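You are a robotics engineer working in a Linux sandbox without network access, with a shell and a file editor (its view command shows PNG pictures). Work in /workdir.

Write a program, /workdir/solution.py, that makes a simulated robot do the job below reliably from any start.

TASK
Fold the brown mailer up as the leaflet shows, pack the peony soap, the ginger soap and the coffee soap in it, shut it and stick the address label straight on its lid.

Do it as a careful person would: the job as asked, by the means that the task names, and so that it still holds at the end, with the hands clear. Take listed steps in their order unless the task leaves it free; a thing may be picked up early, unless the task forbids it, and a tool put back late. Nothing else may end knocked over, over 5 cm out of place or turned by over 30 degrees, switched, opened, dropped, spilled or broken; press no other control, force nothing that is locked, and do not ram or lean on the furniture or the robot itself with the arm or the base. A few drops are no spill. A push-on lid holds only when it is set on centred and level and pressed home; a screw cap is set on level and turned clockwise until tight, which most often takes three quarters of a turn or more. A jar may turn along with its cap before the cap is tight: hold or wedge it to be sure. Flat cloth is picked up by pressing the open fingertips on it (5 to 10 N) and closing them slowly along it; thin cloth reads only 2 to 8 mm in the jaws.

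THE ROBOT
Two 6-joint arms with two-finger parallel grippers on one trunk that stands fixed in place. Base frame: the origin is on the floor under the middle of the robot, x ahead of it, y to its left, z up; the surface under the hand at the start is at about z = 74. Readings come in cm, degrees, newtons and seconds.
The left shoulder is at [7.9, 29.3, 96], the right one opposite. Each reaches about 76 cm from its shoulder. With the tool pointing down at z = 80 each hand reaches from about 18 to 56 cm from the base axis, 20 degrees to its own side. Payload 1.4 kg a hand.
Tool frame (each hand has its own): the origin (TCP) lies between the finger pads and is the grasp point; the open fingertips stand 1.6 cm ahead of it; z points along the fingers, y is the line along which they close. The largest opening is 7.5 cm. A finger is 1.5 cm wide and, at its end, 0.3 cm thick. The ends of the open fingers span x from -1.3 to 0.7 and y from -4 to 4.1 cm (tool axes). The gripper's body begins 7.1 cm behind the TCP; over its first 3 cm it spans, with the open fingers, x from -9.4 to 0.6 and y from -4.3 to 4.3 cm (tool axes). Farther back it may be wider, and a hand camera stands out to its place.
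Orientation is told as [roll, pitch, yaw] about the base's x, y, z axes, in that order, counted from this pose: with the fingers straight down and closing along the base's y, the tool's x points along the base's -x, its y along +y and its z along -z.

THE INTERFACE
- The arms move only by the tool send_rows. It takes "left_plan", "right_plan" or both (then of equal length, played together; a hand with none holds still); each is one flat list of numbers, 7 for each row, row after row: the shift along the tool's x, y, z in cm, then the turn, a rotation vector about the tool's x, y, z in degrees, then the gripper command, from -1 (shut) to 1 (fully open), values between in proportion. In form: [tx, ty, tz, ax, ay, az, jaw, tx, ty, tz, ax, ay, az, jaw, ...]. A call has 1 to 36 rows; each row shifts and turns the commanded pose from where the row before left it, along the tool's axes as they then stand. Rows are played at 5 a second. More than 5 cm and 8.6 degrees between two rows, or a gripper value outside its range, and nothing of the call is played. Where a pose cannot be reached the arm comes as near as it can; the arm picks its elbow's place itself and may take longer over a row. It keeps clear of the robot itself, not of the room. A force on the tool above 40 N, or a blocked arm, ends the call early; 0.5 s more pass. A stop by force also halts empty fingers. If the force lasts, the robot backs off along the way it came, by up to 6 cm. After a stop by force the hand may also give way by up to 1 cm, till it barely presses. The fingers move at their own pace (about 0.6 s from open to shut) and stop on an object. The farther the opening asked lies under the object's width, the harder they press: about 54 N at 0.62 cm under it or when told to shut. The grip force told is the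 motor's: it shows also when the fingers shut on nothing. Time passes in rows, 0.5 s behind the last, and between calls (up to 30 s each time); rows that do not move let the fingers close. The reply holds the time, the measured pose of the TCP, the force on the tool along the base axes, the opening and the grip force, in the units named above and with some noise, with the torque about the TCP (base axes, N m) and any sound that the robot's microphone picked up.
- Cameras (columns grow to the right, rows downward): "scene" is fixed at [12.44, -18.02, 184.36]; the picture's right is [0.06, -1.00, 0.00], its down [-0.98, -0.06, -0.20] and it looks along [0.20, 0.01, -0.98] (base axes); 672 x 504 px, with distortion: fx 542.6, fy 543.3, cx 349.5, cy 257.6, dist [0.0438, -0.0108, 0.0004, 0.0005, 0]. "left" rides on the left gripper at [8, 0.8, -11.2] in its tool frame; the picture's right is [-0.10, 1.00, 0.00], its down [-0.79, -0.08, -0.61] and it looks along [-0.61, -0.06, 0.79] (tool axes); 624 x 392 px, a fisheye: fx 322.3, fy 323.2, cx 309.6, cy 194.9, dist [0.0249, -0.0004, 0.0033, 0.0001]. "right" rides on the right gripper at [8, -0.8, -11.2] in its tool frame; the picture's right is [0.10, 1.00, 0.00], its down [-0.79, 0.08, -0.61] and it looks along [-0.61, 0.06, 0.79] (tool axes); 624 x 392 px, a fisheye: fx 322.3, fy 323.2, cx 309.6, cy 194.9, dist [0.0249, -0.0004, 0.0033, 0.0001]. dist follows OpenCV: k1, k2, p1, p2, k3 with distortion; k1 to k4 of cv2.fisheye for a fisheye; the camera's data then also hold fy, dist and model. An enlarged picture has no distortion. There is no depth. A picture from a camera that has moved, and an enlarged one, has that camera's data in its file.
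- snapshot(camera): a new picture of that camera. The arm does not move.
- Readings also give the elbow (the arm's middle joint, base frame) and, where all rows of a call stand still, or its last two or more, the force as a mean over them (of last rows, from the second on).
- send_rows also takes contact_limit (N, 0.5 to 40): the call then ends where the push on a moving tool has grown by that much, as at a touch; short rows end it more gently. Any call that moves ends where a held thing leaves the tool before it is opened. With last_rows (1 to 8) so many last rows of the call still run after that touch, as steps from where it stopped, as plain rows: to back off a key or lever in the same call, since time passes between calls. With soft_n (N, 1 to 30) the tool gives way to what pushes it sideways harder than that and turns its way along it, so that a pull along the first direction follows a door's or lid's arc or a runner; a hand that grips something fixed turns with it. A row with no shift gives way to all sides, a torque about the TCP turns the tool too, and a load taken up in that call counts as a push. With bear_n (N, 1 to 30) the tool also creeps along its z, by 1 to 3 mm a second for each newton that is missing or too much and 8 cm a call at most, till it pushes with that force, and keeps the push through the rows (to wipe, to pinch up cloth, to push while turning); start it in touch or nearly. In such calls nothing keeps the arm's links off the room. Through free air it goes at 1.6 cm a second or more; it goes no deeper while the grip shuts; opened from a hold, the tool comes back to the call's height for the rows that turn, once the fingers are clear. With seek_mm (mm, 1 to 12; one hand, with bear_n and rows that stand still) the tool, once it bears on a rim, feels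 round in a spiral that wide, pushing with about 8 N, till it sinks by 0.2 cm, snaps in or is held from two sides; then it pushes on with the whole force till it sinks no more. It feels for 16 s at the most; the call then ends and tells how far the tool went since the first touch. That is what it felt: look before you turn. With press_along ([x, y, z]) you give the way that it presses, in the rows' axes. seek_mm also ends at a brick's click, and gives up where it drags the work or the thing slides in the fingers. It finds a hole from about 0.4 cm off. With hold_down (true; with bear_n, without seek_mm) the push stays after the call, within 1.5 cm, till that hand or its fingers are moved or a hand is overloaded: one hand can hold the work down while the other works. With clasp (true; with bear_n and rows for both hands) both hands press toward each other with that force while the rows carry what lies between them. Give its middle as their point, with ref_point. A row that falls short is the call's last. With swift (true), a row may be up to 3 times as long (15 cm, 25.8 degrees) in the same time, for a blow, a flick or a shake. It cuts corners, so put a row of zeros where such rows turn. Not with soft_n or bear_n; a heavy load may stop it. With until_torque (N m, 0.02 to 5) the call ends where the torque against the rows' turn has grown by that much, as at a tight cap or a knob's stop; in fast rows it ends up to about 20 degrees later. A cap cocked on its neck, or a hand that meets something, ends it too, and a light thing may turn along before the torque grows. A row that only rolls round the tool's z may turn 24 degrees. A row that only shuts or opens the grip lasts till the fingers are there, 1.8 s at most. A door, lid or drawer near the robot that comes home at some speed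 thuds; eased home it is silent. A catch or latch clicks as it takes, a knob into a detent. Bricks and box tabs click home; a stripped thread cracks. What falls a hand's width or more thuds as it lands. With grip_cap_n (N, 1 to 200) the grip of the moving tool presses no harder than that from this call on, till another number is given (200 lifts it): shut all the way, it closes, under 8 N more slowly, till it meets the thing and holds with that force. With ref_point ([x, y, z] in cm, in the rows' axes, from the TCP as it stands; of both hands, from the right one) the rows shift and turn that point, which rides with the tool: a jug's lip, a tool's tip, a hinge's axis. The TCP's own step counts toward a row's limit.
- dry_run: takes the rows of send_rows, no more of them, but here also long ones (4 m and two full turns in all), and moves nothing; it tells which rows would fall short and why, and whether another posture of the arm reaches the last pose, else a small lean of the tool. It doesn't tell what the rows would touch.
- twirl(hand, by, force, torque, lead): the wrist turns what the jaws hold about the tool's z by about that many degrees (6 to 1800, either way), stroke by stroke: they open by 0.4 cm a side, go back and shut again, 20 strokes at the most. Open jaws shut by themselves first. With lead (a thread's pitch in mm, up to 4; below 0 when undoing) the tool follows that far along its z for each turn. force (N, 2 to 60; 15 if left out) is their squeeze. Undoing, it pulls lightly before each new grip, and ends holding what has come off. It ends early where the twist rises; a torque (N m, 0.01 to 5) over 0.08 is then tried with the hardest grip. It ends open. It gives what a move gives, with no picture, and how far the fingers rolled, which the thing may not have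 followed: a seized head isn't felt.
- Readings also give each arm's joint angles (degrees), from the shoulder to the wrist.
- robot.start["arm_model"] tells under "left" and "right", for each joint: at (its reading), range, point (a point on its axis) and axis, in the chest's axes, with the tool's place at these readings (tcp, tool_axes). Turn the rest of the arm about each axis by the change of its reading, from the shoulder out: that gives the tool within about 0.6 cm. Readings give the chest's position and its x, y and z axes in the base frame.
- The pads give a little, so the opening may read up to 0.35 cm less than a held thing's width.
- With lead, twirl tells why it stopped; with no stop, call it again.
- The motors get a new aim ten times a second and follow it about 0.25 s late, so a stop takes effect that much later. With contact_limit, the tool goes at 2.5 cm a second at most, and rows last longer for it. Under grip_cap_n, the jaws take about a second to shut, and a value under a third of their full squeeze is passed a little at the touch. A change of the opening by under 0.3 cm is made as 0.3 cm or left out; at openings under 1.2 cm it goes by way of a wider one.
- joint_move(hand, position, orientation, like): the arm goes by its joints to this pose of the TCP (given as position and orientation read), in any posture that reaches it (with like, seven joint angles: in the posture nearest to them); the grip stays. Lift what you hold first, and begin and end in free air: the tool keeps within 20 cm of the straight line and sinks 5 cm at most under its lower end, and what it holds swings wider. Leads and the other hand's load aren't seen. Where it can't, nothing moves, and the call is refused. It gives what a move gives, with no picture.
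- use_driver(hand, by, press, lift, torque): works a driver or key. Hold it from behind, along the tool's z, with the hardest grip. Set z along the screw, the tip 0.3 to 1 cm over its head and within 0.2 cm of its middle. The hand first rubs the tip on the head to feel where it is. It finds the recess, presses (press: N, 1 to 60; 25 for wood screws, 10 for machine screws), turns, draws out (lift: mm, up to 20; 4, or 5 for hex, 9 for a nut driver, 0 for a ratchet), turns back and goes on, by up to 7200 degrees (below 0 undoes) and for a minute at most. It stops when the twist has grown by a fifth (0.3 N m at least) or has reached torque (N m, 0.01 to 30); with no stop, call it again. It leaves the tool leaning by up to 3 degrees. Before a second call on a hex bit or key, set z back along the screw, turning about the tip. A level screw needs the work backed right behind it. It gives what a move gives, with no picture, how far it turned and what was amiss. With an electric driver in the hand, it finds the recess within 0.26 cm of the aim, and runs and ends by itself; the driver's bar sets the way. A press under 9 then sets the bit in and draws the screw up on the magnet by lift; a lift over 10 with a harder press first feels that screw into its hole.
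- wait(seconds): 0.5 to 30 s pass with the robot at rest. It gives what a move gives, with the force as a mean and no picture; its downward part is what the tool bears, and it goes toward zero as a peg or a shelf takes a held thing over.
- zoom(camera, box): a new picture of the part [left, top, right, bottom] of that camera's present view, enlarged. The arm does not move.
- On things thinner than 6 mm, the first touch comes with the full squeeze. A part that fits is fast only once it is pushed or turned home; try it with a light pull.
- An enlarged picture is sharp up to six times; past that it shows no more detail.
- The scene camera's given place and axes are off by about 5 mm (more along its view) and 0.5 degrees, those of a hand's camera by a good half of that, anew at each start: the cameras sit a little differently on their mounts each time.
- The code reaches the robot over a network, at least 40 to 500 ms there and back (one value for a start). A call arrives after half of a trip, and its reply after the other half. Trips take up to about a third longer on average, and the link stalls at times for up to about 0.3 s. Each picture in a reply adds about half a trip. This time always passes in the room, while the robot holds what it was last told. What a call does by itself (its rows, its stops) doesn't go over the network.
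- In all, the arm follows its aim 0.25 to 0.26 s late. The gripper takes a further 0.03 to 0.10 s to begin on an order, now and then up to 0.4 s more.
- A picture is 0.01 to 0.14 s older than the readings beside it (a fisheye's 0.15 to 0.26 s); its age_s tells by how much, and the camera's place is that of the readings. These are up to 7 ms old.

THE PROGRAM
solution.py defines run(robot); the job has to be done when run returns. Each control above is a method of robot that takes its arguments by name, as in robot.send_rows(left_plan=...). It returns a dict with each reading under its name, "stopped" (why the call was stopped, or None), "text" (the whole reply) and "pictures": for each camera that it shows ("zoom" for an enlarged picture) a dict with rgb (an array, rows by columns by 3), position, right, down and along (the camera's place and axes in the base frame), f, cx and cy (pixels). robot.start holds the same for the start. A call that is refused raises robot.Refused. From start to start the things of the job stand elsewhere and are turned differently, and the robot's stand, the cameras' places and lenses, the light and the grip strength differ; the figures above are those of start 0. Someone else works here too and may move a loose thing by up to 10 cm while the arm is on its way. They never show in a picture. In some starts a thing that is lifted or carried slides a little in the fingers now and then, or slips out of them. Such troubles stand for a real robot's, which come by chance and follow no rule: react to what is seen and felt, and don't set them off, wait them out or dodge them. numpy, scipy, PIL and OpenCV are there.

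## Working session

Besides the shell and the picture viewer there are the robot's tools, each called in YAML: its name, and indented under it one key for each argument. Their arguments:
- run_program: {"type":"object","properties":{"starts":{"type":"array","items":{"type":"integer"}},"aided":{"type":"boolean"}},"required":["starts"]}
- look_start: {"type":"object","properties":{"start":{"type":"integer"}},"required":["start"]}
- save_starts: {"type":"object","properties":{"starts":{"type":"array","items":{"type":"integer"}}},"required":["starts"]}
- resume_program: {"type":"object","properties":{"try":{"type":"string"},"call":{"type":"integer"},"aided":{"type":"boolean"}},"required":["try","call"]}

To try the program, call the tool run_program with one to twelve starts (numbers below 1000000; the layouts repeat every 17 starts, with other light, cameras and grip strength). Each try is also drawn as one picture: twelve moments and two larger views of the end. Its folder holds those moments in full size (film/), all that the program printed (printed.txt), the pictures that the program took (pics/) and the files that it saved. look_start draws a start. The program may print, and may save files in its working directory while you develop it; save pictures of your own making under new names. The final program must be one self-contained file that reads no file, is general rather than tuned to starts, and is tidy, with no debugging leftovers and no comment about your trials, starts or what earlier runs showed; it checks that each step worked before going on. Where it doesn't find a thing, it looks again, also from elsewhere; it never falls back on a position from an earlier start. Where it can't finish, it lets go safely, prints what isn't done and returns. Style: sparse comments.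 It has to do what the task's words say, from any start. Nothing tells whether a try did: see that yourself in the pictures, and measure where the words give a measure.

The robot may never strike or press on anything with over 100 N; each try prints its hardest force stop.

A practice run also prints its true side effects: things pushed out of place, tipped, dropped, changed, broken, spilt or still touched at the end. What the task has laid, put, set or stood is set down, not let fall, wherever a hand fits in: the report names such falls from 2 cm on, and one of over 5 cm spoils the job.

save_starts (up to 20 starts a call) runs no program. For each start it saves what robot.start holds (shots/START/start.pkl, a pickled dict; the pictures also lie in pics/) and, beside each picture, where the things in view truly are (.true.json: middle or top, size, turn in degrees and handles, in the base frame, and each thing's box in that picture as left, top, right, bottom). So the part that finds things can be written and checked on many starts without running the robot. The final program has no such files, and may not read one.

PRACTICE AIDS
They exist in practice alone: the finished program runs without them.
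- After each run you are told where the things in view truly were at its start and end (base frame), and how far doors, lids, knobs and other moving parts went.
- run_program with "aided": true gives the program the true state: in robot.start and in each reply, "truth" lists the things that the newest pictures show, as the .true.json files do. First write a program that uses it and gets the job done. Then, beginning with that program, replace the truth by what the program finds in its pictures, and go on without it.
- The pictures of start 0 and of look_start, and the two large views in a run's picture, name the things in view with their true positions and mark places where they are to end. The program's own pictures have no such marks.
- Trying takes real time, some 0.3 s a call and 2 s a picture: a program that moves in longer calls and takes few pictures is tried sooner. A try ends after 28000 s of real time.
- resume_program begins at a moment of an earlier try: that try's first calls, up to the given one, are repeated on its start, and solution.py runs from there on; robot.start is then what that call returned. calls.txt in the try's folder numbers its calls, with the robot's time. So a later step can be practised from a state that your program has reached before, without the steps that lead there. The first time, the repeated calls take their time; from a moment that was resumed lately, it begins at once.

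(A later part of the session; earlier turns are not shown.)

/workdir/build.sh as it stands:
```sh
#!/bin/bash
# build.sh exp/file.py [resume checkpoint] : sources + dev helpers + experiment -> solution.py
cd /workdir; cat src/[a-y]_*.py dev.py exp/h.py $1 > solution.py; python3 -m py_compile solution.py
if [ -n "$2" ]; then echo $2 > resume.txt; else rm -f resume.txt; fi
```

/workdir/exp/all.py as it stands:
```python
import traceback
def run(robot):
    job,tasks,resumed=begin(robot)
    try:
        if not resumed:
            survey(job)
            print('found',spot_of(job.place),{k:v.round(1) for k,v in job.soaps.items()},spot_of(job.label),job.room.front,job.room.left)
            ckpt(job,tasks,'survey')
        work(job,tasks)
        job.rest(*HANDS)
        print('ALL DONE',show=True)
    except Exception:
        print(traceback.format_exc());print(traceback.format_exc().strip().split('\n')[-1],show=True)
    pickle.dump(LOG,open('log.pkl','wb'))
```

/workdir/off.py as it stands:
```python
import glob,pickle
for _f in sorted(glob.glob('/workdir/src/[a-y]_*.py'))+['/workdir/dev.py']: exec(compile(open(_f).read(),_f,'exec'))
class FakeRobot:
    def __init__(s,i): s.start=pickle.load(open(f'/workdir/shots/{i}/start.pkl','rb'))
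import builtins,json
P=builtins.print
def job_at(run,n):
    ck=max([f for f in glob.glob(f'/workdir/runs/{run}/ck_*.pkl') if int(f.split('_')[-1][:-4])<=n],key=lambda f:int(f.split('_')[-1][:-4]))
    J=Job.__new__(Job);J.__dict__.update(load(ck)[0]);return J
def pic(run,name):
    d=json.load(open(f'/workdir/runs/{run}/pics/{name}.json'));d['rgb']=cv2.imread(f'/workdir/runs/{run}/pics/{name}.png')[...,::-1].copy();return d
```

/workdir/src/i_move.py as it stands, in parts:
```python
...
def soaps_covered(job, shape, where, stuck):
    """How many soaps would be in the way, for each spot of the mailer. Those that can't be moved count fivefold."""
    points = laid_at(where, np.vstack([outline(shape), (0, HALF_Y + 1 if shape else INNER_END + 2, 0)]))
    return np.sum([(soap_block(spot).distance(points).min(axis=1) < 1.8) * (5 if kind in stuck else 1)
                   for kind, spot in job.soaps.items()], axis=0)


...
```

```bash
cd /workdir && sed -i 's/Those that can.t be moved count fivefold\./Those that can'"'"'t be moved count far more./; s/(5 if kind in stuck else 1)/(20 if kind in stuck else 1)/' src/i_move.py && python3 dryplan.py 091_start14
```

```text
===== 091_start14 [46.  9. 24.] {'peony': [70.0, 37.0, 161.0], 'ginger': [56.0, 38.0, 3.0], 'coffee': [46.0, 38.0, 173.0]} 34.5 46.5
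   take ginger (0, 15, 0, 0, 0) [56. 38.  3.]
      laid [56.5 42.   0. ]
front flap would n   way 1 ease 6 20.8s  
   take ginger (0, 28, 0, 0, 0) [56. 42.  0.]
      laid [ 60.5  42.  -30. ]
   move [ 48.  12. -25.]
left back ear flap   way 2 ease 13 18.8s  
left inner flap wo   way 1 ease 13 2.9s  
right back ear fla   way 5 ease 13 2.9s  
right inner flap w   way 5 ease 13 2.8s  
   take coffee (-2.4, 48, 180, 0, 0) [ 46.  38. 173.]
      laid [ 74.5  30.  195. ]
   move [43.5 14.   0. ]
front would not st   way 3 ease 13 11.6s  
left front ear wou   way 0 ease 13 2.4s  
right front ear wo   way 0 ease 13 2.2s  
left back ear woul   way 9 ease 13 2.9s  
right back ear wou   way 0 ease 13 2.8s  
   move [ 42.   8. -15.]
left side did not    way 0 ease 3 4.8s  
   move [43.5 24.  10. ]
right side did not   way 0 ease 7 2.9s  
   move [43.5  8.   0. ]
   take peony (-2.4, 48, 180, 10, -14) [ 70.  37. 161.]
      laid [ 56.5  34.  180. ]
peony soap is not    way 0 ease 14 4.9s  ((0, 30, 180, 0, 0), np.float64(14.0))
ginger soap is not   way 0 ease 14 0.9s  ((0, 30, 0, 0, 0), np.float64(14.0))
   take coffee (-2.4, 48, 180, 10, -14) [ 74.  30. 195.]
      laid [ 64.5  32.  180. ]
coffee soap is not   way 0 ease 14 3.0s  ((0, 30, 180, 0, 0), np.float64(14.0))
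   move [42.  6. -5.]
lid is not shut      way 0 ease -4 1.5s  
   move [42.  8.  0.]
label is not on th   way 0 ease 10 1.3s  
```

```bash
cd /workdir && ./build.sh exp/all.py
```

```text
(no output)
```

run_program:
  starts: [13,15,16,14]
  aided: true

```text
start 13: the program ran to its end; ended at 916 s after 429 calls; force stops 0; side effects: none; picture: runs/093_start13/film.png
truly, at the start (base frame, cm): brown mailer middle [42.4, 3.3, 74.1], turned -75.0 degrees; peony soap middle [66.4, 29.5, 75.0], turned 13.0 degrees; brown mailer inside top [42.8, 3.4, 74.3], turned -75.0 degrees; ginger soap middle [53.5, 40.2, 75.0], turned 91.0 degrees; coffee soap middle [34.2, 31.4, 75.0], turned -123.0 degrees; address label middle [50.8, -28.0, 81.6], turned -70.0 degrees; mould pipe middle [39.0, -50.0, 79.5], turned 0.0 degrees; foot bung middle [39.0, -40.5, 75.7], turned -90.0 degrees; brown mailer left inner wall middle [36.8, 24.2, 74.1], turned to 0.0 degrees (shut 90.0, open 0.0); brown mailer left wall top middle [37.7, 20.7, 74.1], turned to 0.0 degrees (shut 90.0, open 0.0); brown mailer left outer wall middle [38.7, 17.1, 74.1], turned to -0.0 degrees (shut 90.0, open 0.0); mould pipe middle [48.5, -50.0, 79.5], turned 0.0 degrees; brown mailer left front ear middle [30.2, 13.6, 74.2], turned to -0.0 degrees (shut 90.0, open 0.0); foot bung middle [48.5, -40.5, 75.7], turned -90.0 degrees; brown mailer left back ear middle [47.9, 18.4, 74.1], turned to 0.0 degrees (shut 90.0, open 0.0); pull knob middle [36.5, -65.0, 75.1], turned 0.0 degrees
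truly, at the end (base frame, cm): brown mailer inside top [40.1, 2.0, 74.3], turned -89.0 degrees; address label middle [39.5, 0.9, 80.9], turned -91.0 degrees; foot bung middle [39.0, -40.5, 75.7], turned -90.0 degrees; mould pipe middle [39.0, -50.0, 79.5], turned 0.0 degrees; foot bung middle [48.5, -40.5, 75.7], turned -90.0 degrees; brown mailer left wall top middle [39.5, 12.5, 81.0], turned to 87.5 degrees (shut 90.0, open 0.0); mould pipe middle [48.5, -50.0, 79.5], turned 0.0 degrees; brown mailer left outer wall middle [39.5, 12.9, 77.6], turned to 89.6 degrees (shut 90.0, open 0.0); brown mailer left inner wall middle [39.5, 12.1, 77.6], turned to 91.9 degrees (shut 90.0, open 0.0); brown mailer right wall top middle [39.8, -8.5, 81.0], turned to 88.4 degrees (shut 90.0, open 0.0); label feeder middle [55.8, -26.3, 77.7], turned -69.0 degrees; brown mailer right outer wall middle [39.8, -8.8, 77.6], turned to 89.6 degrees (shut 90.0, open 0.0); foot bung middle [58.0, -40.5, 75.7], turned -90.0 degrees; brown mailer right lid wing middle [40.0, -7.1, 78.2], turned to 103.1 degrees (shut 90.0, open 0.0); mould pipe middle [58.0, -50.0, 79.5], turned 0.0 degrees; brown mailer lid middle [39.7, 2.0, 80.7], turned to 91.5 degrees (shut 90.0, open 0.0)
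truly, parts that move: brown mailer left inner wall turns from 90 (shut) to 0 (open) degrees: 0 at the start, 0 to 122.3 on the way, 91.9 at the end; brown mailer left wall top turns from 90 (shut) to 0 (open) degrees: 0 at the start, -0.8 to 90.7 on the way, 87.5 at the end; brown mailer left outer wall turns from 90 (shut) to 0 (open) degrees: -0 at the start, -0.1 to 90.6 on the way, 89.6 at the end; brown mailer left front ear turns from 90 (shut) to 0 (open) degrees: -0 at the start, -78.2 to 172 on the way, 89.8 at the end; brown mailer left back ear turns from 90 (shut) to 0 (open) degrees: 0 at the start, 0 to 172 on the way, 90 at the end; brown mailer right front ear turns from 90 (shut) to 0 (open) degrees: 0 at the start, -78.2 to 172 on the way, 89.8 at the end; brown mailer right wall top turns from 90 (shut) to 0 (open) degrees: 0 at the start, -0.6 to 90.6 on the way, 88.4 at the end; brown mailer right inner wall turns from 90 (shut) to 0 (open) degrees: 0 at the start, 0 to 126 on the way, 91 at the end
ALL DONE

start 15: the program ran to its end; ended at 1218 s after 586 calls; force stops 4, the hardest at 40 N; side effects: none; picture: runs/093_start15/film.png
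truly, at the start (base frame, cm): brown mailer middle [44.3, 7.0, 74.1], turned -69.0 degrees; peony soap middle [31.3, 34.3, 75.0], turned -138.0 degrees; brown mailer inside top [44.7, 7.1, 74.3], turned -69.0 degrees; ginger soap middle [48.1, 38.3, 75.0], turned -103.0 degrees; coffee soap middle [59.6, 33.8, 75.0], turned 108.0 degrees; address label middle [36.0, -26.1, 81.6], turned -95.0 degrees; brown mailer front wall middle [35.7, 3.6, 74.1], turned to 0.0 degrees (shut 90.0, open 0.0); brown mailer right front ear middle [40.6, -8.6, 74.1], turned to -0.0 degrees (shut 90.0, open 0.0); brown mailer left front ear middle [31.0, 15.9, 74.1], turned to -0.0 degrees (shut 90.0, open 0.0); brown mailer right outer wall middle [49.6, -6.3, 74.1], turned to -0.0 degrees (shut 90.0, open 0.0); brown mailer right wall top middle [50.9, -9.7, 74.1], turned to 0.0 degrees (shut 90.0, open 0.0); label feeder middle [41.2, -26.6, 77.7], turned -95.0 degrees; brown mailer left outer wall middle [39.1, 20.3, 74.1], turned to -0.0 degrees (shut 90.0, open 0.0); brown mailer right inner wall middle [52.3, -13.2, 74.1], turned to 0.0 degrees (shut 90.0, open 0.0); brown mailer left wall top middle [37.8, 23.7, 74.1], turned to 0.0 degrees (shut 90.0, open 0.0); brown mailer back wall middle [53.0, 10.4, 74.1], turned to -0.0 degrees (shut 90.0, open 0.0)
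truly, at the end (base frame, cm): address label middle [36.0, -26.1, 81.6], turned -95.0 degrees; brown mailer right wall top middle [41.5, -11.0, 81.0], turned to 86.1 degrees (shut 90.0, open 0.0); brown mailer left wall top middle [40.0, 10.0, 81.0], turned to 82.7 degrees (shut 90.0, open 0.0); brown mailer right outer wall middle [41.5, -11.3, 77.6], turned to 89.6 degrees (shut 90.0, open 0.0); brown mailer left front ear middle [36.7, 9.7, 77.4], turned to 89.5 degrees (shut 90.0, open 0.0); brown mailer right inner wall middle [41.5, -10.6, 77.6], turned to 93.3 degrees (shut 90.0, open 0.0); brown mailer right lid wing middle [41.6, -9.8, 78.2], turned to 97.9 degrees (shut 90.0, open 0.0); brown mailer left outer wall middle [40.0, 10.3, 77.6], turned to 89.6 degrees (shut 90.0, open 0.0); brown mailer left inner wall middle [40.0, 9.6, 77.7], turned to 96.7 degrees (shut 90.0, open 0.0); label feeder middle [41.2, -26.6, 77.7], turned -95.0 degrees; brown mailer left lid wing middle [40.3, 8.6, 78.3], turned to 102.4 degrees (shut 90.0, open 0.0); brown mailer lid middle [40.8, -0.5, 80.7], turned to 91.4 degrees (shut 90.0, open 0.0); brown mailer front wall middle [34.9, -0.9, 77.5], turned to 89.5 degrees (shut 90.0, open 0.0); foot bung middle [34.0, -40.5, 75.7], turned -90.0 degrees; foot bung middle [43.5, -40.5, 75.7], turned -90.0 degrees; foot bung middle [53.0, -40.5, 75.7], turned -90.0 degrees
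truly, parts that move: brown mailer front wall turns from 90 (shut) to 0 (open) degrees: 0 at the start, 0 to 161.6 on the way, 89.5 at the end; brown mailer right front ear turns from 90 (shut) to 0 (open) degrees: -0 at the start, -78.5 to 172 on the way, 89.5 at the end; brown mailer left front ear turns from 90 (shut) to 0 (open) degrees: -0 at the start, -78.5 to 172 on the way, 89.5 at the end; brown mailer right outer wall turns from 90 (shut) to 0 (open) degrees: -0 at the start, -0.1 to 90.4 on the way, 89.6 at the end; brown mailer right wall top turns from 90 (shut) to 0 (open) degrees: 0 at the start, -0.7 to 90.1 on the way, 86.1 at the end; brown mailer left outer wall turns from 90 (shut) to 0 (open) degrees: -0 at the start, -0.1 to 90.5 on the way, 89.6 at the end; brown mailer right inner wall turns from 90 (shut) to 0 (open) degrees: 0 at the start, -0.1 to 123.8 on the way, 93.3 at the end; brown mailer left wall top turns from 90 (shut) to 0 (open) degrees: 0 at the start, -0.6 to 92.4 on the way, 82.7 at the end
<run_path>.Failed: no room could be made for the work

start 16: the program ran to its end; ended at 910 s after 428 calls; force stops 1, the hardest at 40 N; side effects: none; picture: runs/093_start16/film.png
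truly, at the start (base frame, cm): brown mailer middle [30.5, -0.2, 74.1], turned -80.0 degrees; peony soap middle [24.8, 36.3, 75.0], turned 98.0 degrees; brown mailer inside top [30.9, -0.2, 74.3], turned -80.0 degrees; ginger soap middle [34.5, 35.4, 75.0], turned 77.0 degrees; coffee soap middle [53.5, 26.9, 75.0], turned 57.0 degrees; address label middle [43.5, -31.3, 81.6], turned -95.0 degrees; brown mailer front wall middle [21.3, -1.8, 74.1], turned to 0.0 degrees (shut 90.0, open 0.0); brown mailer right front ear middle [23.7, -14.7, 74.1], turned to -0.0 degrees (shut 90.0, open 0.0); brown mailer right outer wall middle [32.9, -14.3, 74.1], turned to -0.0 degrees (shut 90.0, open 0.0); brown mailer left inner wall middle [26.8, 21.1, 74.1], turned to 0.0 degrees (shut 90.0, open 0.0); brown mailer back wall middle [39.7, 1.4, 74.1], turned to -0.0 degrees (shut 90.0, open 0.0); brown mailer left wall top middle [27.4, 17.5, 74.1], turned to 0.0 degrees (shut 90.0, open 0.0); brown mailer right wall top middle [33.5, -17.9, 74.1], turned to 0.0 degrees (shut 90.0, open 0.0); brown mailer left outer wall middle [28.1, 13.8, 74.1], turned to -0.0 degrees (shut 90.0, open 0.0); brown mailer left front ear middle [19.2, 11.2, 74.1], turned to -0.0 degrees (shut 90.0, open 0.0); brown mailer left back ear middle [37.3, 14.3, 74.1], turned to 0.0 degrees (shut 90.0, open 0.0)
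truly, at the end (base frame, cm): address label middle [39.5, -1.2, 80.9], turned -95.0 degrees; foot bung middle [29.0, -45.5, 75.7], turned -90.0 degrees; foot bung middle [38.5, -45.5, 75.7], turned -90.0 degrees; label feeder middle [48.8, -31.8, 77.7], turned -94.0 degrees; mould pipe middle [29.0, -55.0, 79.5], turned 0.0 degrees; mould pipe middle [38.5, -55.0, 79.5], turned 0.0 degrees; foot bung middle [48.0, -45.5, 75.7], turned -90.0 degrees; brown mailer right wall top middle [38.9, -10.7, 81.0], turned to 88.2 degrees (shut 90.0, open 0.0); brown mailer left wall top middle [40.2, 10.3, 81.0], turned to 84.9 degrees (shut 90.0, open 0.0); brown mailer right outer wall middle [38.9, -11.0, 77.6], turned to 89.6 degrees (shut 90.0, open 0.0); mould pipe middle [48.0, -55.0, 79.5], turned 0.0 degrees; brown mailer left outer wall middle [40.2, 10.7, 77.6], turned to 89.6 degrees (shut 90.0, open 0.0); brown mailer right lid wing middle [39.1, -9.3, 78.2], turned to 103.1 degrees (shut 90.0, open 0.0); brown mailer left inner wall middle [40.2, 10.0, 77.7], turned to 94.4 degrees (shut 90.0, open 0.0); leaflet middle [67.9, -37.5, 87.3], turned -90.0 degrees; brown mailer lid middle [39.6, -0.2, 80.7], turned to 91.5 degrees (shut 90.0, open 0.0)
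truly, parts that move: brown mailer front wall turns from 90 (shut) to 0 (open) degrees: 0 at the start, 0 to 161.6 on the way, 89.4 at the end; brown mailer right front ear turns from 90 (shut) to 0 (open) degrees: -0 at the start, -78.7 to 172 on the way, 89.5 at the end; brown mailer right outer wall turns from 90 (shut) to 0 (open) degrees: -0 at the start, -0.1 to 90.4 on the way, 89.6 at the end; brown mailer left inner wall turns from 90 (shut) to 0 (open) degrees: 0 at the start, 0 to 122.9 on the way, 94.4 at the end; brown mailer back wall turns from 90 (shut) to 0 (open) degrees: -0 at the start, -0.2 to 91.1 on the way, 90.8 at the end; brown mailer left wall top turns from 90 (shut) to 0 (open) degrees: 0 at the start, -0.9 to 91.5 on the way, 84.9 at the end; brown mailer right wall top turns from 90 (shut) to 0 (open) degrees: 0 at the start, -0.8 to 90.9 on the way, 88.2 at the end; brown mailer left outer wall turns from 90 (shut) to 0 (open) degrees: -0 at the start, -0.1 to 90.4 on the way, 89.6 at the end
ALL DONE

start 14: the program ran to its end; ended at 1773 s after 889 calls; force stops 0; side effects: none; picture: runs/093_start14/film.png
truly, at the start (base frame, cm): brown mailer middle [46.9, 9.3, 74.1], turned -67.0 degrees; peony soap middle [70.5, 37.5, 75.0], turned 160.0 degrees; brown mailer inside top [47.3, 9.5, 74.3], turned -67.0 degrees; ginger soap middle [57.1, 38.4, 75.0], turned 2.0 degrees; coffee soap middle [46.6, 37.9, 75.0], turned -8.0 degrees; address label middle [43.8, -19.2, 81.6], turned -123.0 degrees; brown mailer left inner wall middle [38.3, 29.2, 74.1], turned to 0.0 degrees (shut 90.0, open 0.0); brown mailer left front ear middle [33.3, 17.7, 74.1], turned to -0.0 degrees (shut 90.0, open 0.0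); brown mailer left wall top middle [39.7, 25.8, 74.1], turned to 0.0 degrees (shut 90.0, open 0.0); brown mailer front wall middle [38.4, 5.6, 74.1], turned to 0.0 degrees (shut 90.0, open 0.0); brown mailer left outer wall middle [41.2, 22.4, 74.1], turned to -0.0 degrees (shut 90.0, open 0.0); brown mailer right front ear middle [43.7, -6.4, 74.1], turned to -0.0 degrees (shut 90.0, open 0.0); brown mailer left back ear middle [50.1, 25.0, 74.1], turned to 0.0 degrees (shut 90.0, open 0.0); brown mailer right outer wall middle [52.6, -3.7, 74.1], turned to -0.0 degrees (shut 90.0, open 0.0); label feeder middle [48.3, -22.1, 77.7], turned -123.0 degrees; brown mailer right wall top middle [54.1, -7.2, 74.1], turned to 0.0 degrees (shut 90.0, open 0.0)
truly, at the end (base frame, cm): brown mailer middle [55.9, 8.1, 74.1], turned -118.0 degrees; address label middle [43.8, -19.2, 81.6], turned -123.0 degrees; brown mailer left wall top middle [60.9, 17.4, 81.0], turned to 84.9 degrees (shut 90.0, open 0.0); brown mailer right wall top middle [50.8, -1.1, 81.0], turned to 85.5 degrees (shut 90.0, open 0.0); brown mailer left outer wall middle [61.0, 17.7, 77.6], turned to 89.6 degrees (shut 90.0, open 0.0); brown mailer left inner wall middle [60.7, 17.0, 77.7], turned to 94.4 degrees (shut 90.0, open 0.0); brown mailer left lid wing middle [60.4, 16.1, 78.2], turned to 101.5 degrees (shut 90.0, open 0.0); brown mailer right outer wall middle [50.7, -1.4, 77.6], turned to 89.6 degrees (shut 90.0, open 0.0); brown mailer right lid wing middle [51.3, -0.5, 78.2], turned to 89.1 degrees (shut 90.0, open 0.0); brown mailer right inner wall middle [51.0, -0.8, 77.7], turned to 93.9 degrees (shut 90.0, open 0.0); brown mailer lid middle [55.9, 8.1, 80.7], turned to 91.5 degrees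 (shut 90.0, open 0.0); brown mailer front wall middle [50.6, 10.9, 77.5], turned to 89.5 degrees (shut 90.0, open 0.0); label feeder middle [48.3, -22.1, 77.7], turned -123.0 degrees; brown mailer back wall middle [61.0, 5.3, 77.6], turned to 90.8 degrees (shut 90.0, open 0.0); foot bung middle [44.0, -40.5, 75.7], turned -90.0 degrees; foot bung middle [53.5, -40.5, 75.7], turned -90.0 degrees
truly, parts that move: brown mailer left inner wall turns from 90 (shut) to 0 (open) degrees: 0 at the start, 0 to 124.2 on the way, 94.4 at the end; brown mailer left front ear turns from 90 (shut) to 0 (open) degrees: -0 at the start, -73.5 to 172 on the way, 89.5 at the end; brown mailer left wall top turns from 90 (shut) to 0 (open) degrees: 0 at the start, -0.6 to 93.5 on the way, 84.9 at the end; brown mailer front wall turns from 90 (shut) to 0 (open) degrees: 0 at the start, 0 to 159 on the way, 89.5 at the end; brown mailer left outer wall turns from 90 (shut) to 0 (open) degrees: -0 at the start, -0.1 to 90.6 on the way, 89.6 at the end; brown mailer right front ear turns from 90 (shut) to 0 (open) degrees: -0 at the start, -73.5 to 172 on the way, 89.5 at the end; brown mailer left back ear turns from 90 (shut) to 0 (open) degrees: 0 at the start, 0 to 172 on the way, 89.5 at the end; brown mailer right outer wall turns from 90 (shut) to 0 (open) degrees: -0 at the start, -0.1 to 90.4 on the way, 89.6 at the end
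<run_path>.Failed: no room could be made for the work
```

```bash
cd /workdir; for s in 15 14; do echo "#### $s"; grep -E "^(found|plan|\*|==|laid|peony|ginger|coffee|slid|  !!|!!)|meet|Failed" runs/093_start$s/log.txt | sed 's/M\[.*//' | cut -c1-190 | awk '/side did not lock/{p=1} p' | head -90; done
```

```text
#### 15
* the left side did not lock way 0 ease 14 at [ 40.11 7.5 -11.81] 
  !! 221 |stopped in row 4 (left hand): the held thing left the tool; the commanded pose is now the measured one
== call 233 t532 ok
plan [[37.5, 2.0, 5.0], [42.0, 20.0, 0.0]] 
plan 
* the right side did not lock way 0 ease 14 at [41.8 20.03 -0.18] 
  !! 253 |stopped in row 5 (right hand): the held thing left the tool; the commanded pose is now the measured one
  !! 256 |stopped in row 11 (right hand): the arm was blocked; the commanded pose is now the measured one
  !! 259 |stopped in row 7 (right hand): the arm was blocked; the commanded pose is now the measured one
  !! 262 |stopped in row 7 (right hand): the force on the tool passed its limit at 40 N (the readings are from after the stop); the commanded pose is now the measured one
  !! 265 |stopped in row 7 (right hand): the arm was blocked; the commanded pose is now the measured one
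  !! 268 |stopped in row 12 (right hand): the arm was blocked; the commanded pose is now the measured one
  !! 271 |stopped in row 7 (right hand): the arm was blocked; the commanded pose is now the measured one
  !! 274 |stopped in row 8 (right hand): the held thing left the tool; the commanded pose is now the measured one
  !! 276 |heard: click, click |stopped in row 7 (right hand): the arm was blocked; the commanded pose is now the measured one
  !! 279 |stopped in row 7 (right hand): the arm was blocked; the commanded pose is now the measured one
== call 291 t631 ok
plan [[37.5, 2.0, 5.0]] 
plan 
* the peony soap is not packed way 0 ease 14 at [37.39 1.62 4.49] 
peony (-1.8, 17, 0, 0, 0) [-0.19 0.09 -0.8 ] 0.92 
== call 314 t679 ok
plan 
* the ginger soap is not packed way 0 ease 14 at [37.53 1.32 3.22] 
ginger (0, 30, 0, 0, 0) [-0.12 0.05 -0.8 ] 0.94 
== call 328 t706 ok
plan 
* the coffee soap is not packed way 0 ease 14 at [37.5 1.43 2.74] 
coffee (0, 30, 180, 0, 0) [-0.4 0.02 -1.2 ] 0.91 
== call 347 t742 ok
plan 
* the lid is not shut way 0 ease 9 at [37.54 1.54 2.71] 
  !! 365 |right hand out of reach, approached as far as the arm can: row 1 (row 1: the arm can't take that pose from this posture; short by 0.0 cm and 3.0 degrees)
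== call 375 t814 tuck
== call 382 t825 corner
  !! 383 |stopped in row 2 (left hand): the held thing left the tool; the commanded pose is now the measured one
  !! 390 |stopped in row 3 (left hand): the held thing left the tool; the commanded pose is now the measured one
== call 400 t859 NOT DONE
plan 
* the lid is not shut way 0 ease 6 at [34.36 1.1 4.01] 
  !! 402 |left hand out of reach, approached as far as the arm can: row 7 (row 7: the arm would meet the robot's body; short by 0.6 cm and 1.0 degrees)
== call 407 t872 NOT DONE
plan [[37.5, 2.0, 5.0]] 
plan [[37.5, 2.0, 5.0]] 
plan [[37.5, 2.0, 5.0]] 
plan [[37.5, 2.0, 5.0]] 
plan [[37.5, 2.0, 5.0]] 
plan [[37.5, 2.0, 5.0]] 
plan [[37.5, 2.0, 5.0]] 
  !! 460 |stopped in row 7 (left hand): the held thing left the tool; the commanded pose is now the measured one
plan [[37.5, 2.0, 5.0]] 
  !! 470 |stopped in row 9 (left hand): the held thing left the tool; the commanded pose is now the measured one
plan [[37.5, 2.0, 5.0]] 
plan [[37.5, 2.0, 5.0]] 
plan [[37.5, 2.0, 5.0]] 
  !! 496 |stopped in row 4 (left hand): the force on the tool passed its limit at 40 N (the readings are from after the stop); the commanded pose is now the measured one
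plan [[37.5, 2.0, 5.0]] 
plan [[37.5, 2.0, 5.0]] 
  !! 515 |stopped in row 4 (left hand): the force on the tool passed its limit at 40 N (the readings are from after the stop); the commanded pose is now the measured one
plan [[37.5, 2.0, 5.0]] 
plan [[37.5, 2.0, 5.0]] 
plan [[37.5, 2.0, 5.0]] 
plan [[37.5, 2.0, 5.0]] 
plan [[37.5, 2.0, 5.0]] 
plan [[37.5, 2.0, 5.0]] 
plan [[37.5, 2.0, 5.0]] 
  !! 579 |stopped in row 4 (left hand): the force on the tool passed its limit at 40 N (the readings are from after the stop); the commanded pose is now the measured one
    raise Failed("no room could be made for the work")
<run_path>.Failed: no room could be made for the work
<run_path>.Failed: no room could be made for the work
#### 14
* the left side did not lock way 1 ease 5 at [ 41.54 8.12 -12.82] 
  !! 377 |heard: click, click |stopped in row 12 (left hand): the arm was blocked; the commanded pose is now the measured one
== call 387 t835 ok
plan [[42.0, 6.0, -5.0], [42.0, 8.0, 0.0], [43.5, 8.0, 0.0], [43.5, 24.0, 10.0]] 
plan 
* the right side did not lock way 0 ease 6 at [43.74 23.91 9.65] 
  !! 409 |stopped in row 11 (right hand): the arm was blocked; the commanded pose is now the measured one
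  !! 412 |stopped in row 7 (right hand): the arm was blocked; the commanded pose is now the measured one
  !! 415 |stopped in row 11 (right hand): the arm was blocked; the commanded pose is now the measured one
  !! 417 |stopped in row 3 (right hand): the held thing left the tool; the commanded pose is now the measured one
  !! 419 |stopped in row 7 (right hand): the arm was blocked; the commanded pose is now the measured one
  !! 422 |stopped in row 11 (right hand): the arm was blocked; the commanded pose is now the measured one
  !! 425 |stopped in row 7 (right hand): the arm was blocked; the commanded pose is now the measured one
  !! 428 |stopped in row 12 (right hand): the arm was blocked; the commanded pose is now the measured one
  !! 431 |stopped in row 7 (right hand): the arm was blocked; the commanded pose is now the measured one
  !! 434 |stopped in row 13 (right hand): the arm was blocked; the commanded pose is now the measured one
  !! 437 |stopped in row 7 (right hand): the arm was blocked; the commanded pose is now the measured one
  !! 453 |stopped in row 11 (right hand): the arm was blocked; the commanded pose is now the measured one
  !! 455 |stopped in row 3 (right hand): the held thing left the tool; the commanded pose is now the measured one
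  !! 457 |stopped in row 7 (right hand): the arm was blocked; the commanded pose is now the measured one
  !! 460 |stopped in row 12 (right hand): the arm was blocked; the commanded pose is now the measured one
  !! 463 |stopped in row 7 (right hand): the arm was blocked; the commanded pose is now the measured one
  !! 466 |stopped in row 12 (right hand): the arm was blocked; the commanded pose is now the measured one
  !! 468 |stopped in row 3 (right hand): the held thing left the tool; the commanded pose is now the measured one
  !! 470 |stopped in row 7 (right hand): the arm was blocked; the commanded pose is now the measured one
  !! 473 |stopped in row 11 (right hand): the arm was blocked; the commanded pose is now the measured one
  !! 474 |stopped (right hand): the held thing left the tool; the commanded pose is now the measured one
  !! 476 |stopped in row 7 (right hand): the arm was blocked; the commanded pose is now the measured one
  !! 479 |stopped in row 7 (right hand): the held thing left the tool; the commanded pose is now the measured one
  !! 480 |stopped in row 8 (right hand): the arm was blocked; the commanded pose is now the measured one
  !! 483 |stopped in row 7 (right hand): the arm was blocked; the commanded pose is now the measured one
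  !! 498 |stopped in row 11 (right hand): the arm was blocked; the commanded pose is now the measured one
  !! 500 |stopped in row 2 (right hand): the held thing left the tool; the commanded pose is now the measured one
  !! 502 |stopped in row 7 (right hand): the arm was blocked; the commanded pose is now the measured one
  !! 505 |stopped in row 11 (right hand): the arm was blocked; the commanded pose is now the measured one
  !! 507 |stopped in row 2 (right hand): the held thing left the tool; the commanded pose is now the measured one
  !! 509 |stopped in row 7 (right hand): the arm was blocked; the commanded pose is now the measured one
  !! 512 |stopped in row 12 (right hand): the arm was blocked; the commanded pose is now the measured one
  !! 515 |stopped in row 7 (right hand): the arm was blocked; the commanded pose is now the measured one
  !! 518 |stopped in row 12 (right hand): the arm was blocked; the commanded pose is now the measured one
  !! 519 |stopped (right hand): the held thing left the tool; the commanded pose is now the measured one
  !! 521 |stopped in row 7 (right hand): the arm was blocked; the commanded pose is now the measured one
  !! 524 |stopped in row 12 (right hand): the arm was blocked; the commanded pose is now the measured one
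  !! 526 |stopped in row 2 (right hand): the held thing left the tool; the commanded pose is now the measured one
  !! 528 |stopped in row 7 (right hand): the arm was blocked; the commanded pose is now the measured one
== call 542 t1089 NOT DONE
plan 
* the right side did not lock way 0 ease 6 at [44.27 23.88 9.9 ] 
  !! 558 |stopped in row 4 (right hand): the held thing left the tool; the commanded pose is now the measured one
  !! 559 |heard: click, click |stopped in row 10 (right hand): the arm was blocked; the commanded pose is now the measured one
  !! 562 |stopped in row 7 (right hand): the arm was blocked; the commanded pose is now the measured one
== call 574 t1144 ok
plan [[42.0, 6.0, -5.0], [42.0, 8.0, 0.0], [43.5, 8.0, 0.0]] 
plan 
peony (-2.4, 48, 180, 0, 0) [-0.11 -0.5 -0.33] 0.77 
laid [ 60.5 32. 180. ] l[14.1 24.4 0.6] e[-0.2 -0.3 0.1][ 0. 0. -0.] x[ 5. 0. -5.] w4.6 g26 
plan 
* the peony soap is not packed way 0 ease 14 at [43.68 7.36 -0.23] 
peony (-1.2, 22, 180, 0, 0) [ 0.21 -0.29 -2.67] 0.95 
== call 608 t1216 ok
plan 
* the ginger soap is not packed way 0 ease 14 at [43.68 7.44 -0.12] 
ginger (0, 30, 180, 0, 0) [ 0.05 -0.33 -0.4 ] 0.95 
== call 624 t1244 ok
plan 
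* the coffee soap is not packed way 0 ease 14 at [43.67 7.49 -0.02] 
coffee (0, 30, 0, 0, 0) [ 0.36 0.05 -1.2 ] 0.75 
== call 638 t1271 ok
plan [[42.0, 6.0, -5.0], [42.0, 8.0, 0.0]] 
plan [[42.0, 6.0, -5.0], [42.0, 8.0, 0.0]] 
plan [[42.0, 6.0, -5.0], [42.0, 8.0, 0.0]] 
plan [[42.0, 6.0, -5.0], [42.0, 8.0, 0.0]] 
plan 
* the lid is not shut way 0 ease -3 at [41.83 5.73 -4.51] 
== call 702 t1410 tuck
  !! 710 |stopped in row 6 (left hand): the held thing left the tool; the commanded pose is now the measured one
== call 712 t1424 corner
== call 728 t1455 NOT DONE
plan [[42.0, 6.0, -5.0], [42.0, 8.0, 0.0]] 
plan [[42.0, 6.0, -5.0], [42.0, 8.0, 0.0]] 
plan [[42.0, 6.0, -5.0], [42.0, 8.0, 0.0]] 
plan [[42.0, 6.0, -5.0], [42.0, 8.0, 0.0]] 
plan [[42.0, 6.0, -5.0], [42.0, 8.0, 0.0]] 
plan [[42.0, 6.0, -5.0], [42.0, 8.0, 0.0]] 
plan [[42.0, 6.0, -5.0], [42.0, 8.0, 0.0]] 
plan [[42.0, 6.0, -5.0], [42.0, 8.0, 0.0]] 
plan [[42.0, 6.0, -5.0], [42.0, 8.0, 0.0]] 
plan [[42.0, 6.0, -5.0], [42.0, 8.0, 0.0]] 
plan [[42.0, 6.0, -5.0], [42.0, 8.0, 0.0]] 
plan [[42.0, 6.0, -5.0], [42.0, 8.0, 0.0]] 
```

```bash
cd /workdir && sed -n '/== call 382/,/== call 407/p' runs/093_start15/log.txt | cut -c1-230; grep -A14 "== call 407" runs/093_start15/log.txt | cut -c1-200; echo ------; sed -n '/== call 712/,/== call 728/p' runs/093_start14/log.txt | cut -c1-230;  grep -A8 "== call 728" runs/093_start14/log.txt | cut -c1-200
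```

```text
== call 382 t825 corner
  !! 383 |stopped in row 2 (left hand): the held thing left the tool; the commanded pose is now the measured one
corner l[ 2. 1.5 16.6] e[-0.1 0.4 -0.3][1. 0. 0.] x[-0. -1. -7.] w3.4 g7 M[1.4 0.2] -1 B91 L8 rw105 
stop r[9.4 1.2 3.9] e[0.5 0.1 0. ][-0. -1. -0.] x[-0. -1. -1.] w5.0 M[1.4 0.2] -1 L27 
low44 l[-2.7 1.8 12.2] e[0.9 0.8 0.4][ 1. -1. 1.] x[ 5. -5. -10.] w3.9 g15 r[6.7 1.6 4.5] e[0.2 0.1 0. ][-0. -0. -0.] x[-4. -1. -1.] w4.9 M[1.4 0.2] -1 L42 
low56 l[-3.7 1.9 10.1] e[0.7 0.9 0.3][ 2. -1. 2.] x[ 7. -6. -10.] w3.8 g10 r[6.7 1.6 4.5] e[0.2 0.1 0. ][-0. -0. -0.] x[-4. -1. -1.] w4.9 M[1.4 0.2] -1 L57 
  !! 390 |stopped in row 3 (left hand): the held thing left the tool; the commanded pose is now the measured one
low66 l[-4.4 2.1 7.4] e[ 0.3 1.1 -0.5][ 3. -1. 1.] x[ 6. -3. -4.] w3.7 g4 r[6.6 1.6 4.5] e[0.2 0.1 0. ][-0. 0. -0.] x[-5. -1. -1.] w4.9 M[1.4 0.2] -1 L73 
opened l[-1.1 1.8 9.1] e[ 0.7 0.8 -0.5][ 2. -1. 2.] x[-2. -0. -3.] w6.8 M[-1.2 0.1] -1 F88 L70 T102 
pressed l[-1.3 1.9 7.5] e[1. 0.9 0.7][ 1. -1. 3.] x[ 4. -6. -21.] w7.2 M[-1.4 0.2] 0 L77 
  look400 0.63 [34.4  1.1  4. ] [ 0.6  0.2 -0. ] 
seek 0.58 1.07 M[0.7 0.2] -0 rt88 rw103 
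== call 400 t859 NOT DONE
plan M[0.7 0.2] -0  
* the lid is not shut way 0 ease 6 at [34.36 1.1 4.01] M[0.7 0.2] -0  
  !! 402 |left hand out of reach, approached as far as the arm can: row 7 (row 7: the arm would meet the robot's body; short by 0.6 cm and 1.0 degrees)
pressed l[-0.8 0.1 8.9] e[ 0.7 -0.1 0.5][-1. -1. 1.] x[-1. -0. -1.] w7.2 M[ 1.7 -0.7] -0 L79 T98 
  look407 0.66 [35.3  0.4  4. ] [0.7 0.1 0. ] 
seek 1.15 1.15 M[0.7 0.1] 0  
== call 407 t872 NOT DONE
== call 407 t872 NOT DONE
plan [[37.5, 2.0, 5.0]] M[0.7 0.1] 0  
wall l[6.3 8.7 7.1] e[ 3.8 -1.9 4.5][ -7. -11. 5.] x[ 3. -3. -13.] w0.0 g38 M[ 0.5 -0.8] -3 F89 li91 
  look415 0.58 [35.6 -0.1  1.6] [ 0.4  0.  -0.6] rt90/87
seek 1.60 1.60 M[0.5 0. ] -1 ri92 
plan [[37.5, 2.0, 5.0]] M[0.5 0. ] -1  
wall l[6.4 8.5 7.2] e[ 4. -2.1 4.6][ -7. -11. 4.] x[ 2. -2. -11.] w0.0 g41 M[ 0.4 -0.7] -5  
  look423 0.57 [35.4 -0.7 -2.2] [0.7 0.1 0.2] rt90/87
seek 1.60 1.60 M[0.7 0.1] 0  
plan [[37.5, 2.0, 5.0]] M[0.7 0.1] 0  
wall l[6.3 8.8 7.2] e[ 3.9 -1.8 4.6][ -6. -11. 3.] x[ 2. -2. -10.] w0.0 g42 M[ 0.4 -0.7] -3  
  look431 0.51 [35.1 -1.5 -4.5] [ 0.8  0.1 -0.5] rt90/87
seek 1.58 1.58 M[0.7 0.1] -1  
plan [[37.5, 2.0, 5.0]] M[0.7 0.1] -1  
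wall l[6.4 8.8 7.2] e[ 4. -1.8 4.6][ -6. -11. 4.] x[ 3. -2. -12.] w0.0 g43 M[ 0.8 -0.5] -3 L81 
------
== call 712 t1424 corner
corner l[ 0.9 1.1 16.4] e[ 0.1 0.4 -0.2][ 1. -1. -0.] x[-1. -1. -7.] w3.6 g5 M[0.4 0.2] -1 B91 L10 rw105 
stop r[8.5 1.2 4.7] e[-0.4 0.1 0.8][-1. -2. 0.] x[-2. 2. 1.] w5.0 M[0.4 0.2] -1 L22 
low44 l[-3. 1.3 12.8] e[0.6 0.3 1. ][-0. -2. 0.] x[ 6. -4. -11.] w3.9 g12 r[5.8 1.7 4.2] e[-0.6 0.2 -0.3][-1. -1. 0.] x[-6. 2. -1.] w5.0 M[0.4 0.2] -1 L37 
low56 l[-4.1 1.4 10.7] e[0.3 0.4 1. ][ 0. -0. 0.] x[ 10. -6. -12.] w3.8 g7 r[5.8 1.7 3.9] e[-0.6 0.2 -0.6][-1. -1. 0.] x[-7. 2. -1.] w5.0 M[0.4 0.2] -1 L51 
low66 l[-5. 1.4 7.7] e[-0.3 0.4 -0.3][ 2. 0. -0.] x[ 7. -2. -5.] w3.8 g6 r[5.9 1.8 3.9] e[-0.6 0.3 -0.6][-1. -1. 0.] x[-7. 2. -0.] w5.0 M[0.4 0.1] -1 L70 
opened l[-0.8 1.2 9.8] e[1. 0.2 0.2][ 1. -2. 1.] x[-5. 2. 0.] w6.8 M[-0.7 0.1] -2 L63 rw103 T104 
pressed l[-1.5 1.2 7.6] e[0.8 0.2 0.9][ 0. -2. 1.] x[ 1. -2. -15.] w7.2 M[-1. 0.2] -1 L79 T99 
  look728 0.65 [40.4  5.1 -4.4] [0.4 0.2 0.4] rt90/87 lt90/85 li90/94
seek 1.47 1.47 M[0.4 0.2] 0  
== call 728 t1455 NOT DONE
== call 728 t1455 NOT DONE
plan [[42.0, 6.0, -5.0], [42.0, 8.0, 0.0]] M[0.4 0.2] 0  
wall l[6.3 9.9 6.7] e[ 3.8 -0.7 4.1][ -3. -10. 2.] x[ 4. -2. -11.] w0.0 g42 M[ 0.5 -0.2] -2 lt85 
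  look736 0.64 [40.7  4.8 -5.3] [0.2 0.1 0.3] rt90/87 lt90/85 li90/94
seek 1.45 1.45 M[0.2 0.1] 0  
plan [[42.0, 6.0, -5.0], [42.0, 8.0, 0.0]] M[0.2 0.1] 0  
wall l[6.3 9.7 6.8] e[ 3.9 -0.9 4.2][ -3. -11. 2.] x[ 3. -1. -10.] w0.0 g42 M[ 0.5 -0.3] -2  
  look744 0.63 [40.8  4.4 -6.9] [ 0.3  0.1 -0.1] rt90/87 lt90/85 li90/95
seek 1.53 1.53 M[0.3 0.2] -0  
```

```bash
cd /workdir && sed -n '/the right side did not lock way/,/== call 291/p' runs/093_start15/log.txt | grep -v '!!' | sed 's/|stopped in row/|/; s/the commanded pose is now the measured one//; s/(right hand): //' | cut -c1-200
```

```text
* the right side did not lock way 0 ease 14 at [41.8 20.03 -0.18] M[0.5 0.3] 0  
wall l[ 2.2 10.5 2.6] e[-0.2 -0.1 0. ][-0. 0. 0.] x[ 3. -0. -3.] w0.9 g56 M[0.5 0.4] 0 li92 
  look247 0.70 [41.8 20.2 -0. ] [0.5 0.2 0. ] rfe95/92
seek 0.55 0.55 M[0.5 0.2] 0  
arc r[1.7 8.1 8.8] e[-0.2 -0.8 0.7][-2. -0. -1.] x[ 3. -4. -4.] w4.4 M[0.6 0.3] 1 rbe90 ri52 ro90 rt12 
roll r[2.4 6.3 4.2] e[ 0.1 -0.5 -0.1][-1. -0. -1.] x[-1. -0. -2.] w4.4 M[0.7 0.3] 1 ri122 
roll r[2.4 9.3 2.2] e[ 0. -0.6 0.2][-1. -1. -0.] x[ 1. 1. -5.] w1.3 g3 M[0.7 0.4] 1 rfe90 rt51 
felt r[2.5 9.7 2.1] e[ 0. -0.4 0.4][-0. -0. -1.] x[ 2. -0. -6.] w0.8 g52 M[0.7 0.4] 1 rt57 
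press r[ 2.5 10.2 2.2] e[ 0.1 -0.2 0.4][-0. -0. 0.] x[ 1. -0. -1.] w0.9 g3 M[ 0.8 -0.2] 0 ri115 rt65 
      tab 10.14 0.81 [90.1, 65.1, 114.7]
release r[2.5 9.7 2.2] e[ 0.2 -0. 0.3][-0. -0. 0.] x[ 0. -0. -0.] w1.3 M[ 0.8 -0.2] 0 ri107 rt68 
press r[ 2.6 10.2 2.1] e[ 0. -0.1 0.1][-0. -0. 0.] x[ 0. -0. -0.] w0.9 M[ 0.9 -0.2] 0 ri110 
      tab 10.09 0.77 [90.0, 69.0, 110.5]
release r[2.5 9.7 2.2] e[ 0.2 -0.1 0.4][-0. -1. 0.] x[ 0. -0. -1.] w1.4 M[ 0.9 -0.2] 0 ri106 
press r[ 2.5 10.1 2.2] e[ 0.1 -0.1 0.3][-0. -0. 0.] x[ 0. -0. -0.] w1.0 g3 M[ 0.9 -0.1] 0 ri110 
      tab 10.02 0.77 [89.9, 69.1, 109.8]
release r[2.5 9.7 2.1] e[ 0.2 -0.1 0.3][-0. -0. 0.] x[ 0. -0. -1.] w1.4 M[ 0.9 -0.1] 0 ri107 
press r[ 2.5 10.2 1.9] e[0. 0. 0.1][-0. -0. 0.] x[ 0. -0. -0.] w1.0 M[ 0.9 -0.1] 0 ri90 rt90 
      tab 10.10 0.53 [89.6, 89.8, 90.2]
release r[2.6 9.8 2. ] e[ 0.2 -0.1 0.3][-0. -0. 0.] x[ 0. -0. -1.] w1.4 M[ 0.9 -0.1] 0  
press l[ 1.2 10.1 0.8] e[-1.2 -0.2 -0.9][-1. 3. -0.] x[ 4. -0. -26.] w1.0 g3 M[1.1 0.4] 1  
      tab 10.14 0.53 [90.1, 89.2, 91.2]
release l[2.1 9.7 1.8] e[-0.3 -0.1 0.1][-0. 1. -0.] x[ 6. -1. -10.] w1.4 M[1.1 0.4] 1 li88 lt92 
  look291 0.71 [42.3 20.7  2.1] [ 0.6  0.4 -0.1] 
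seek 1.30 1.30 M[0.6 0.4] -0  
== call 291 t631 ok
```

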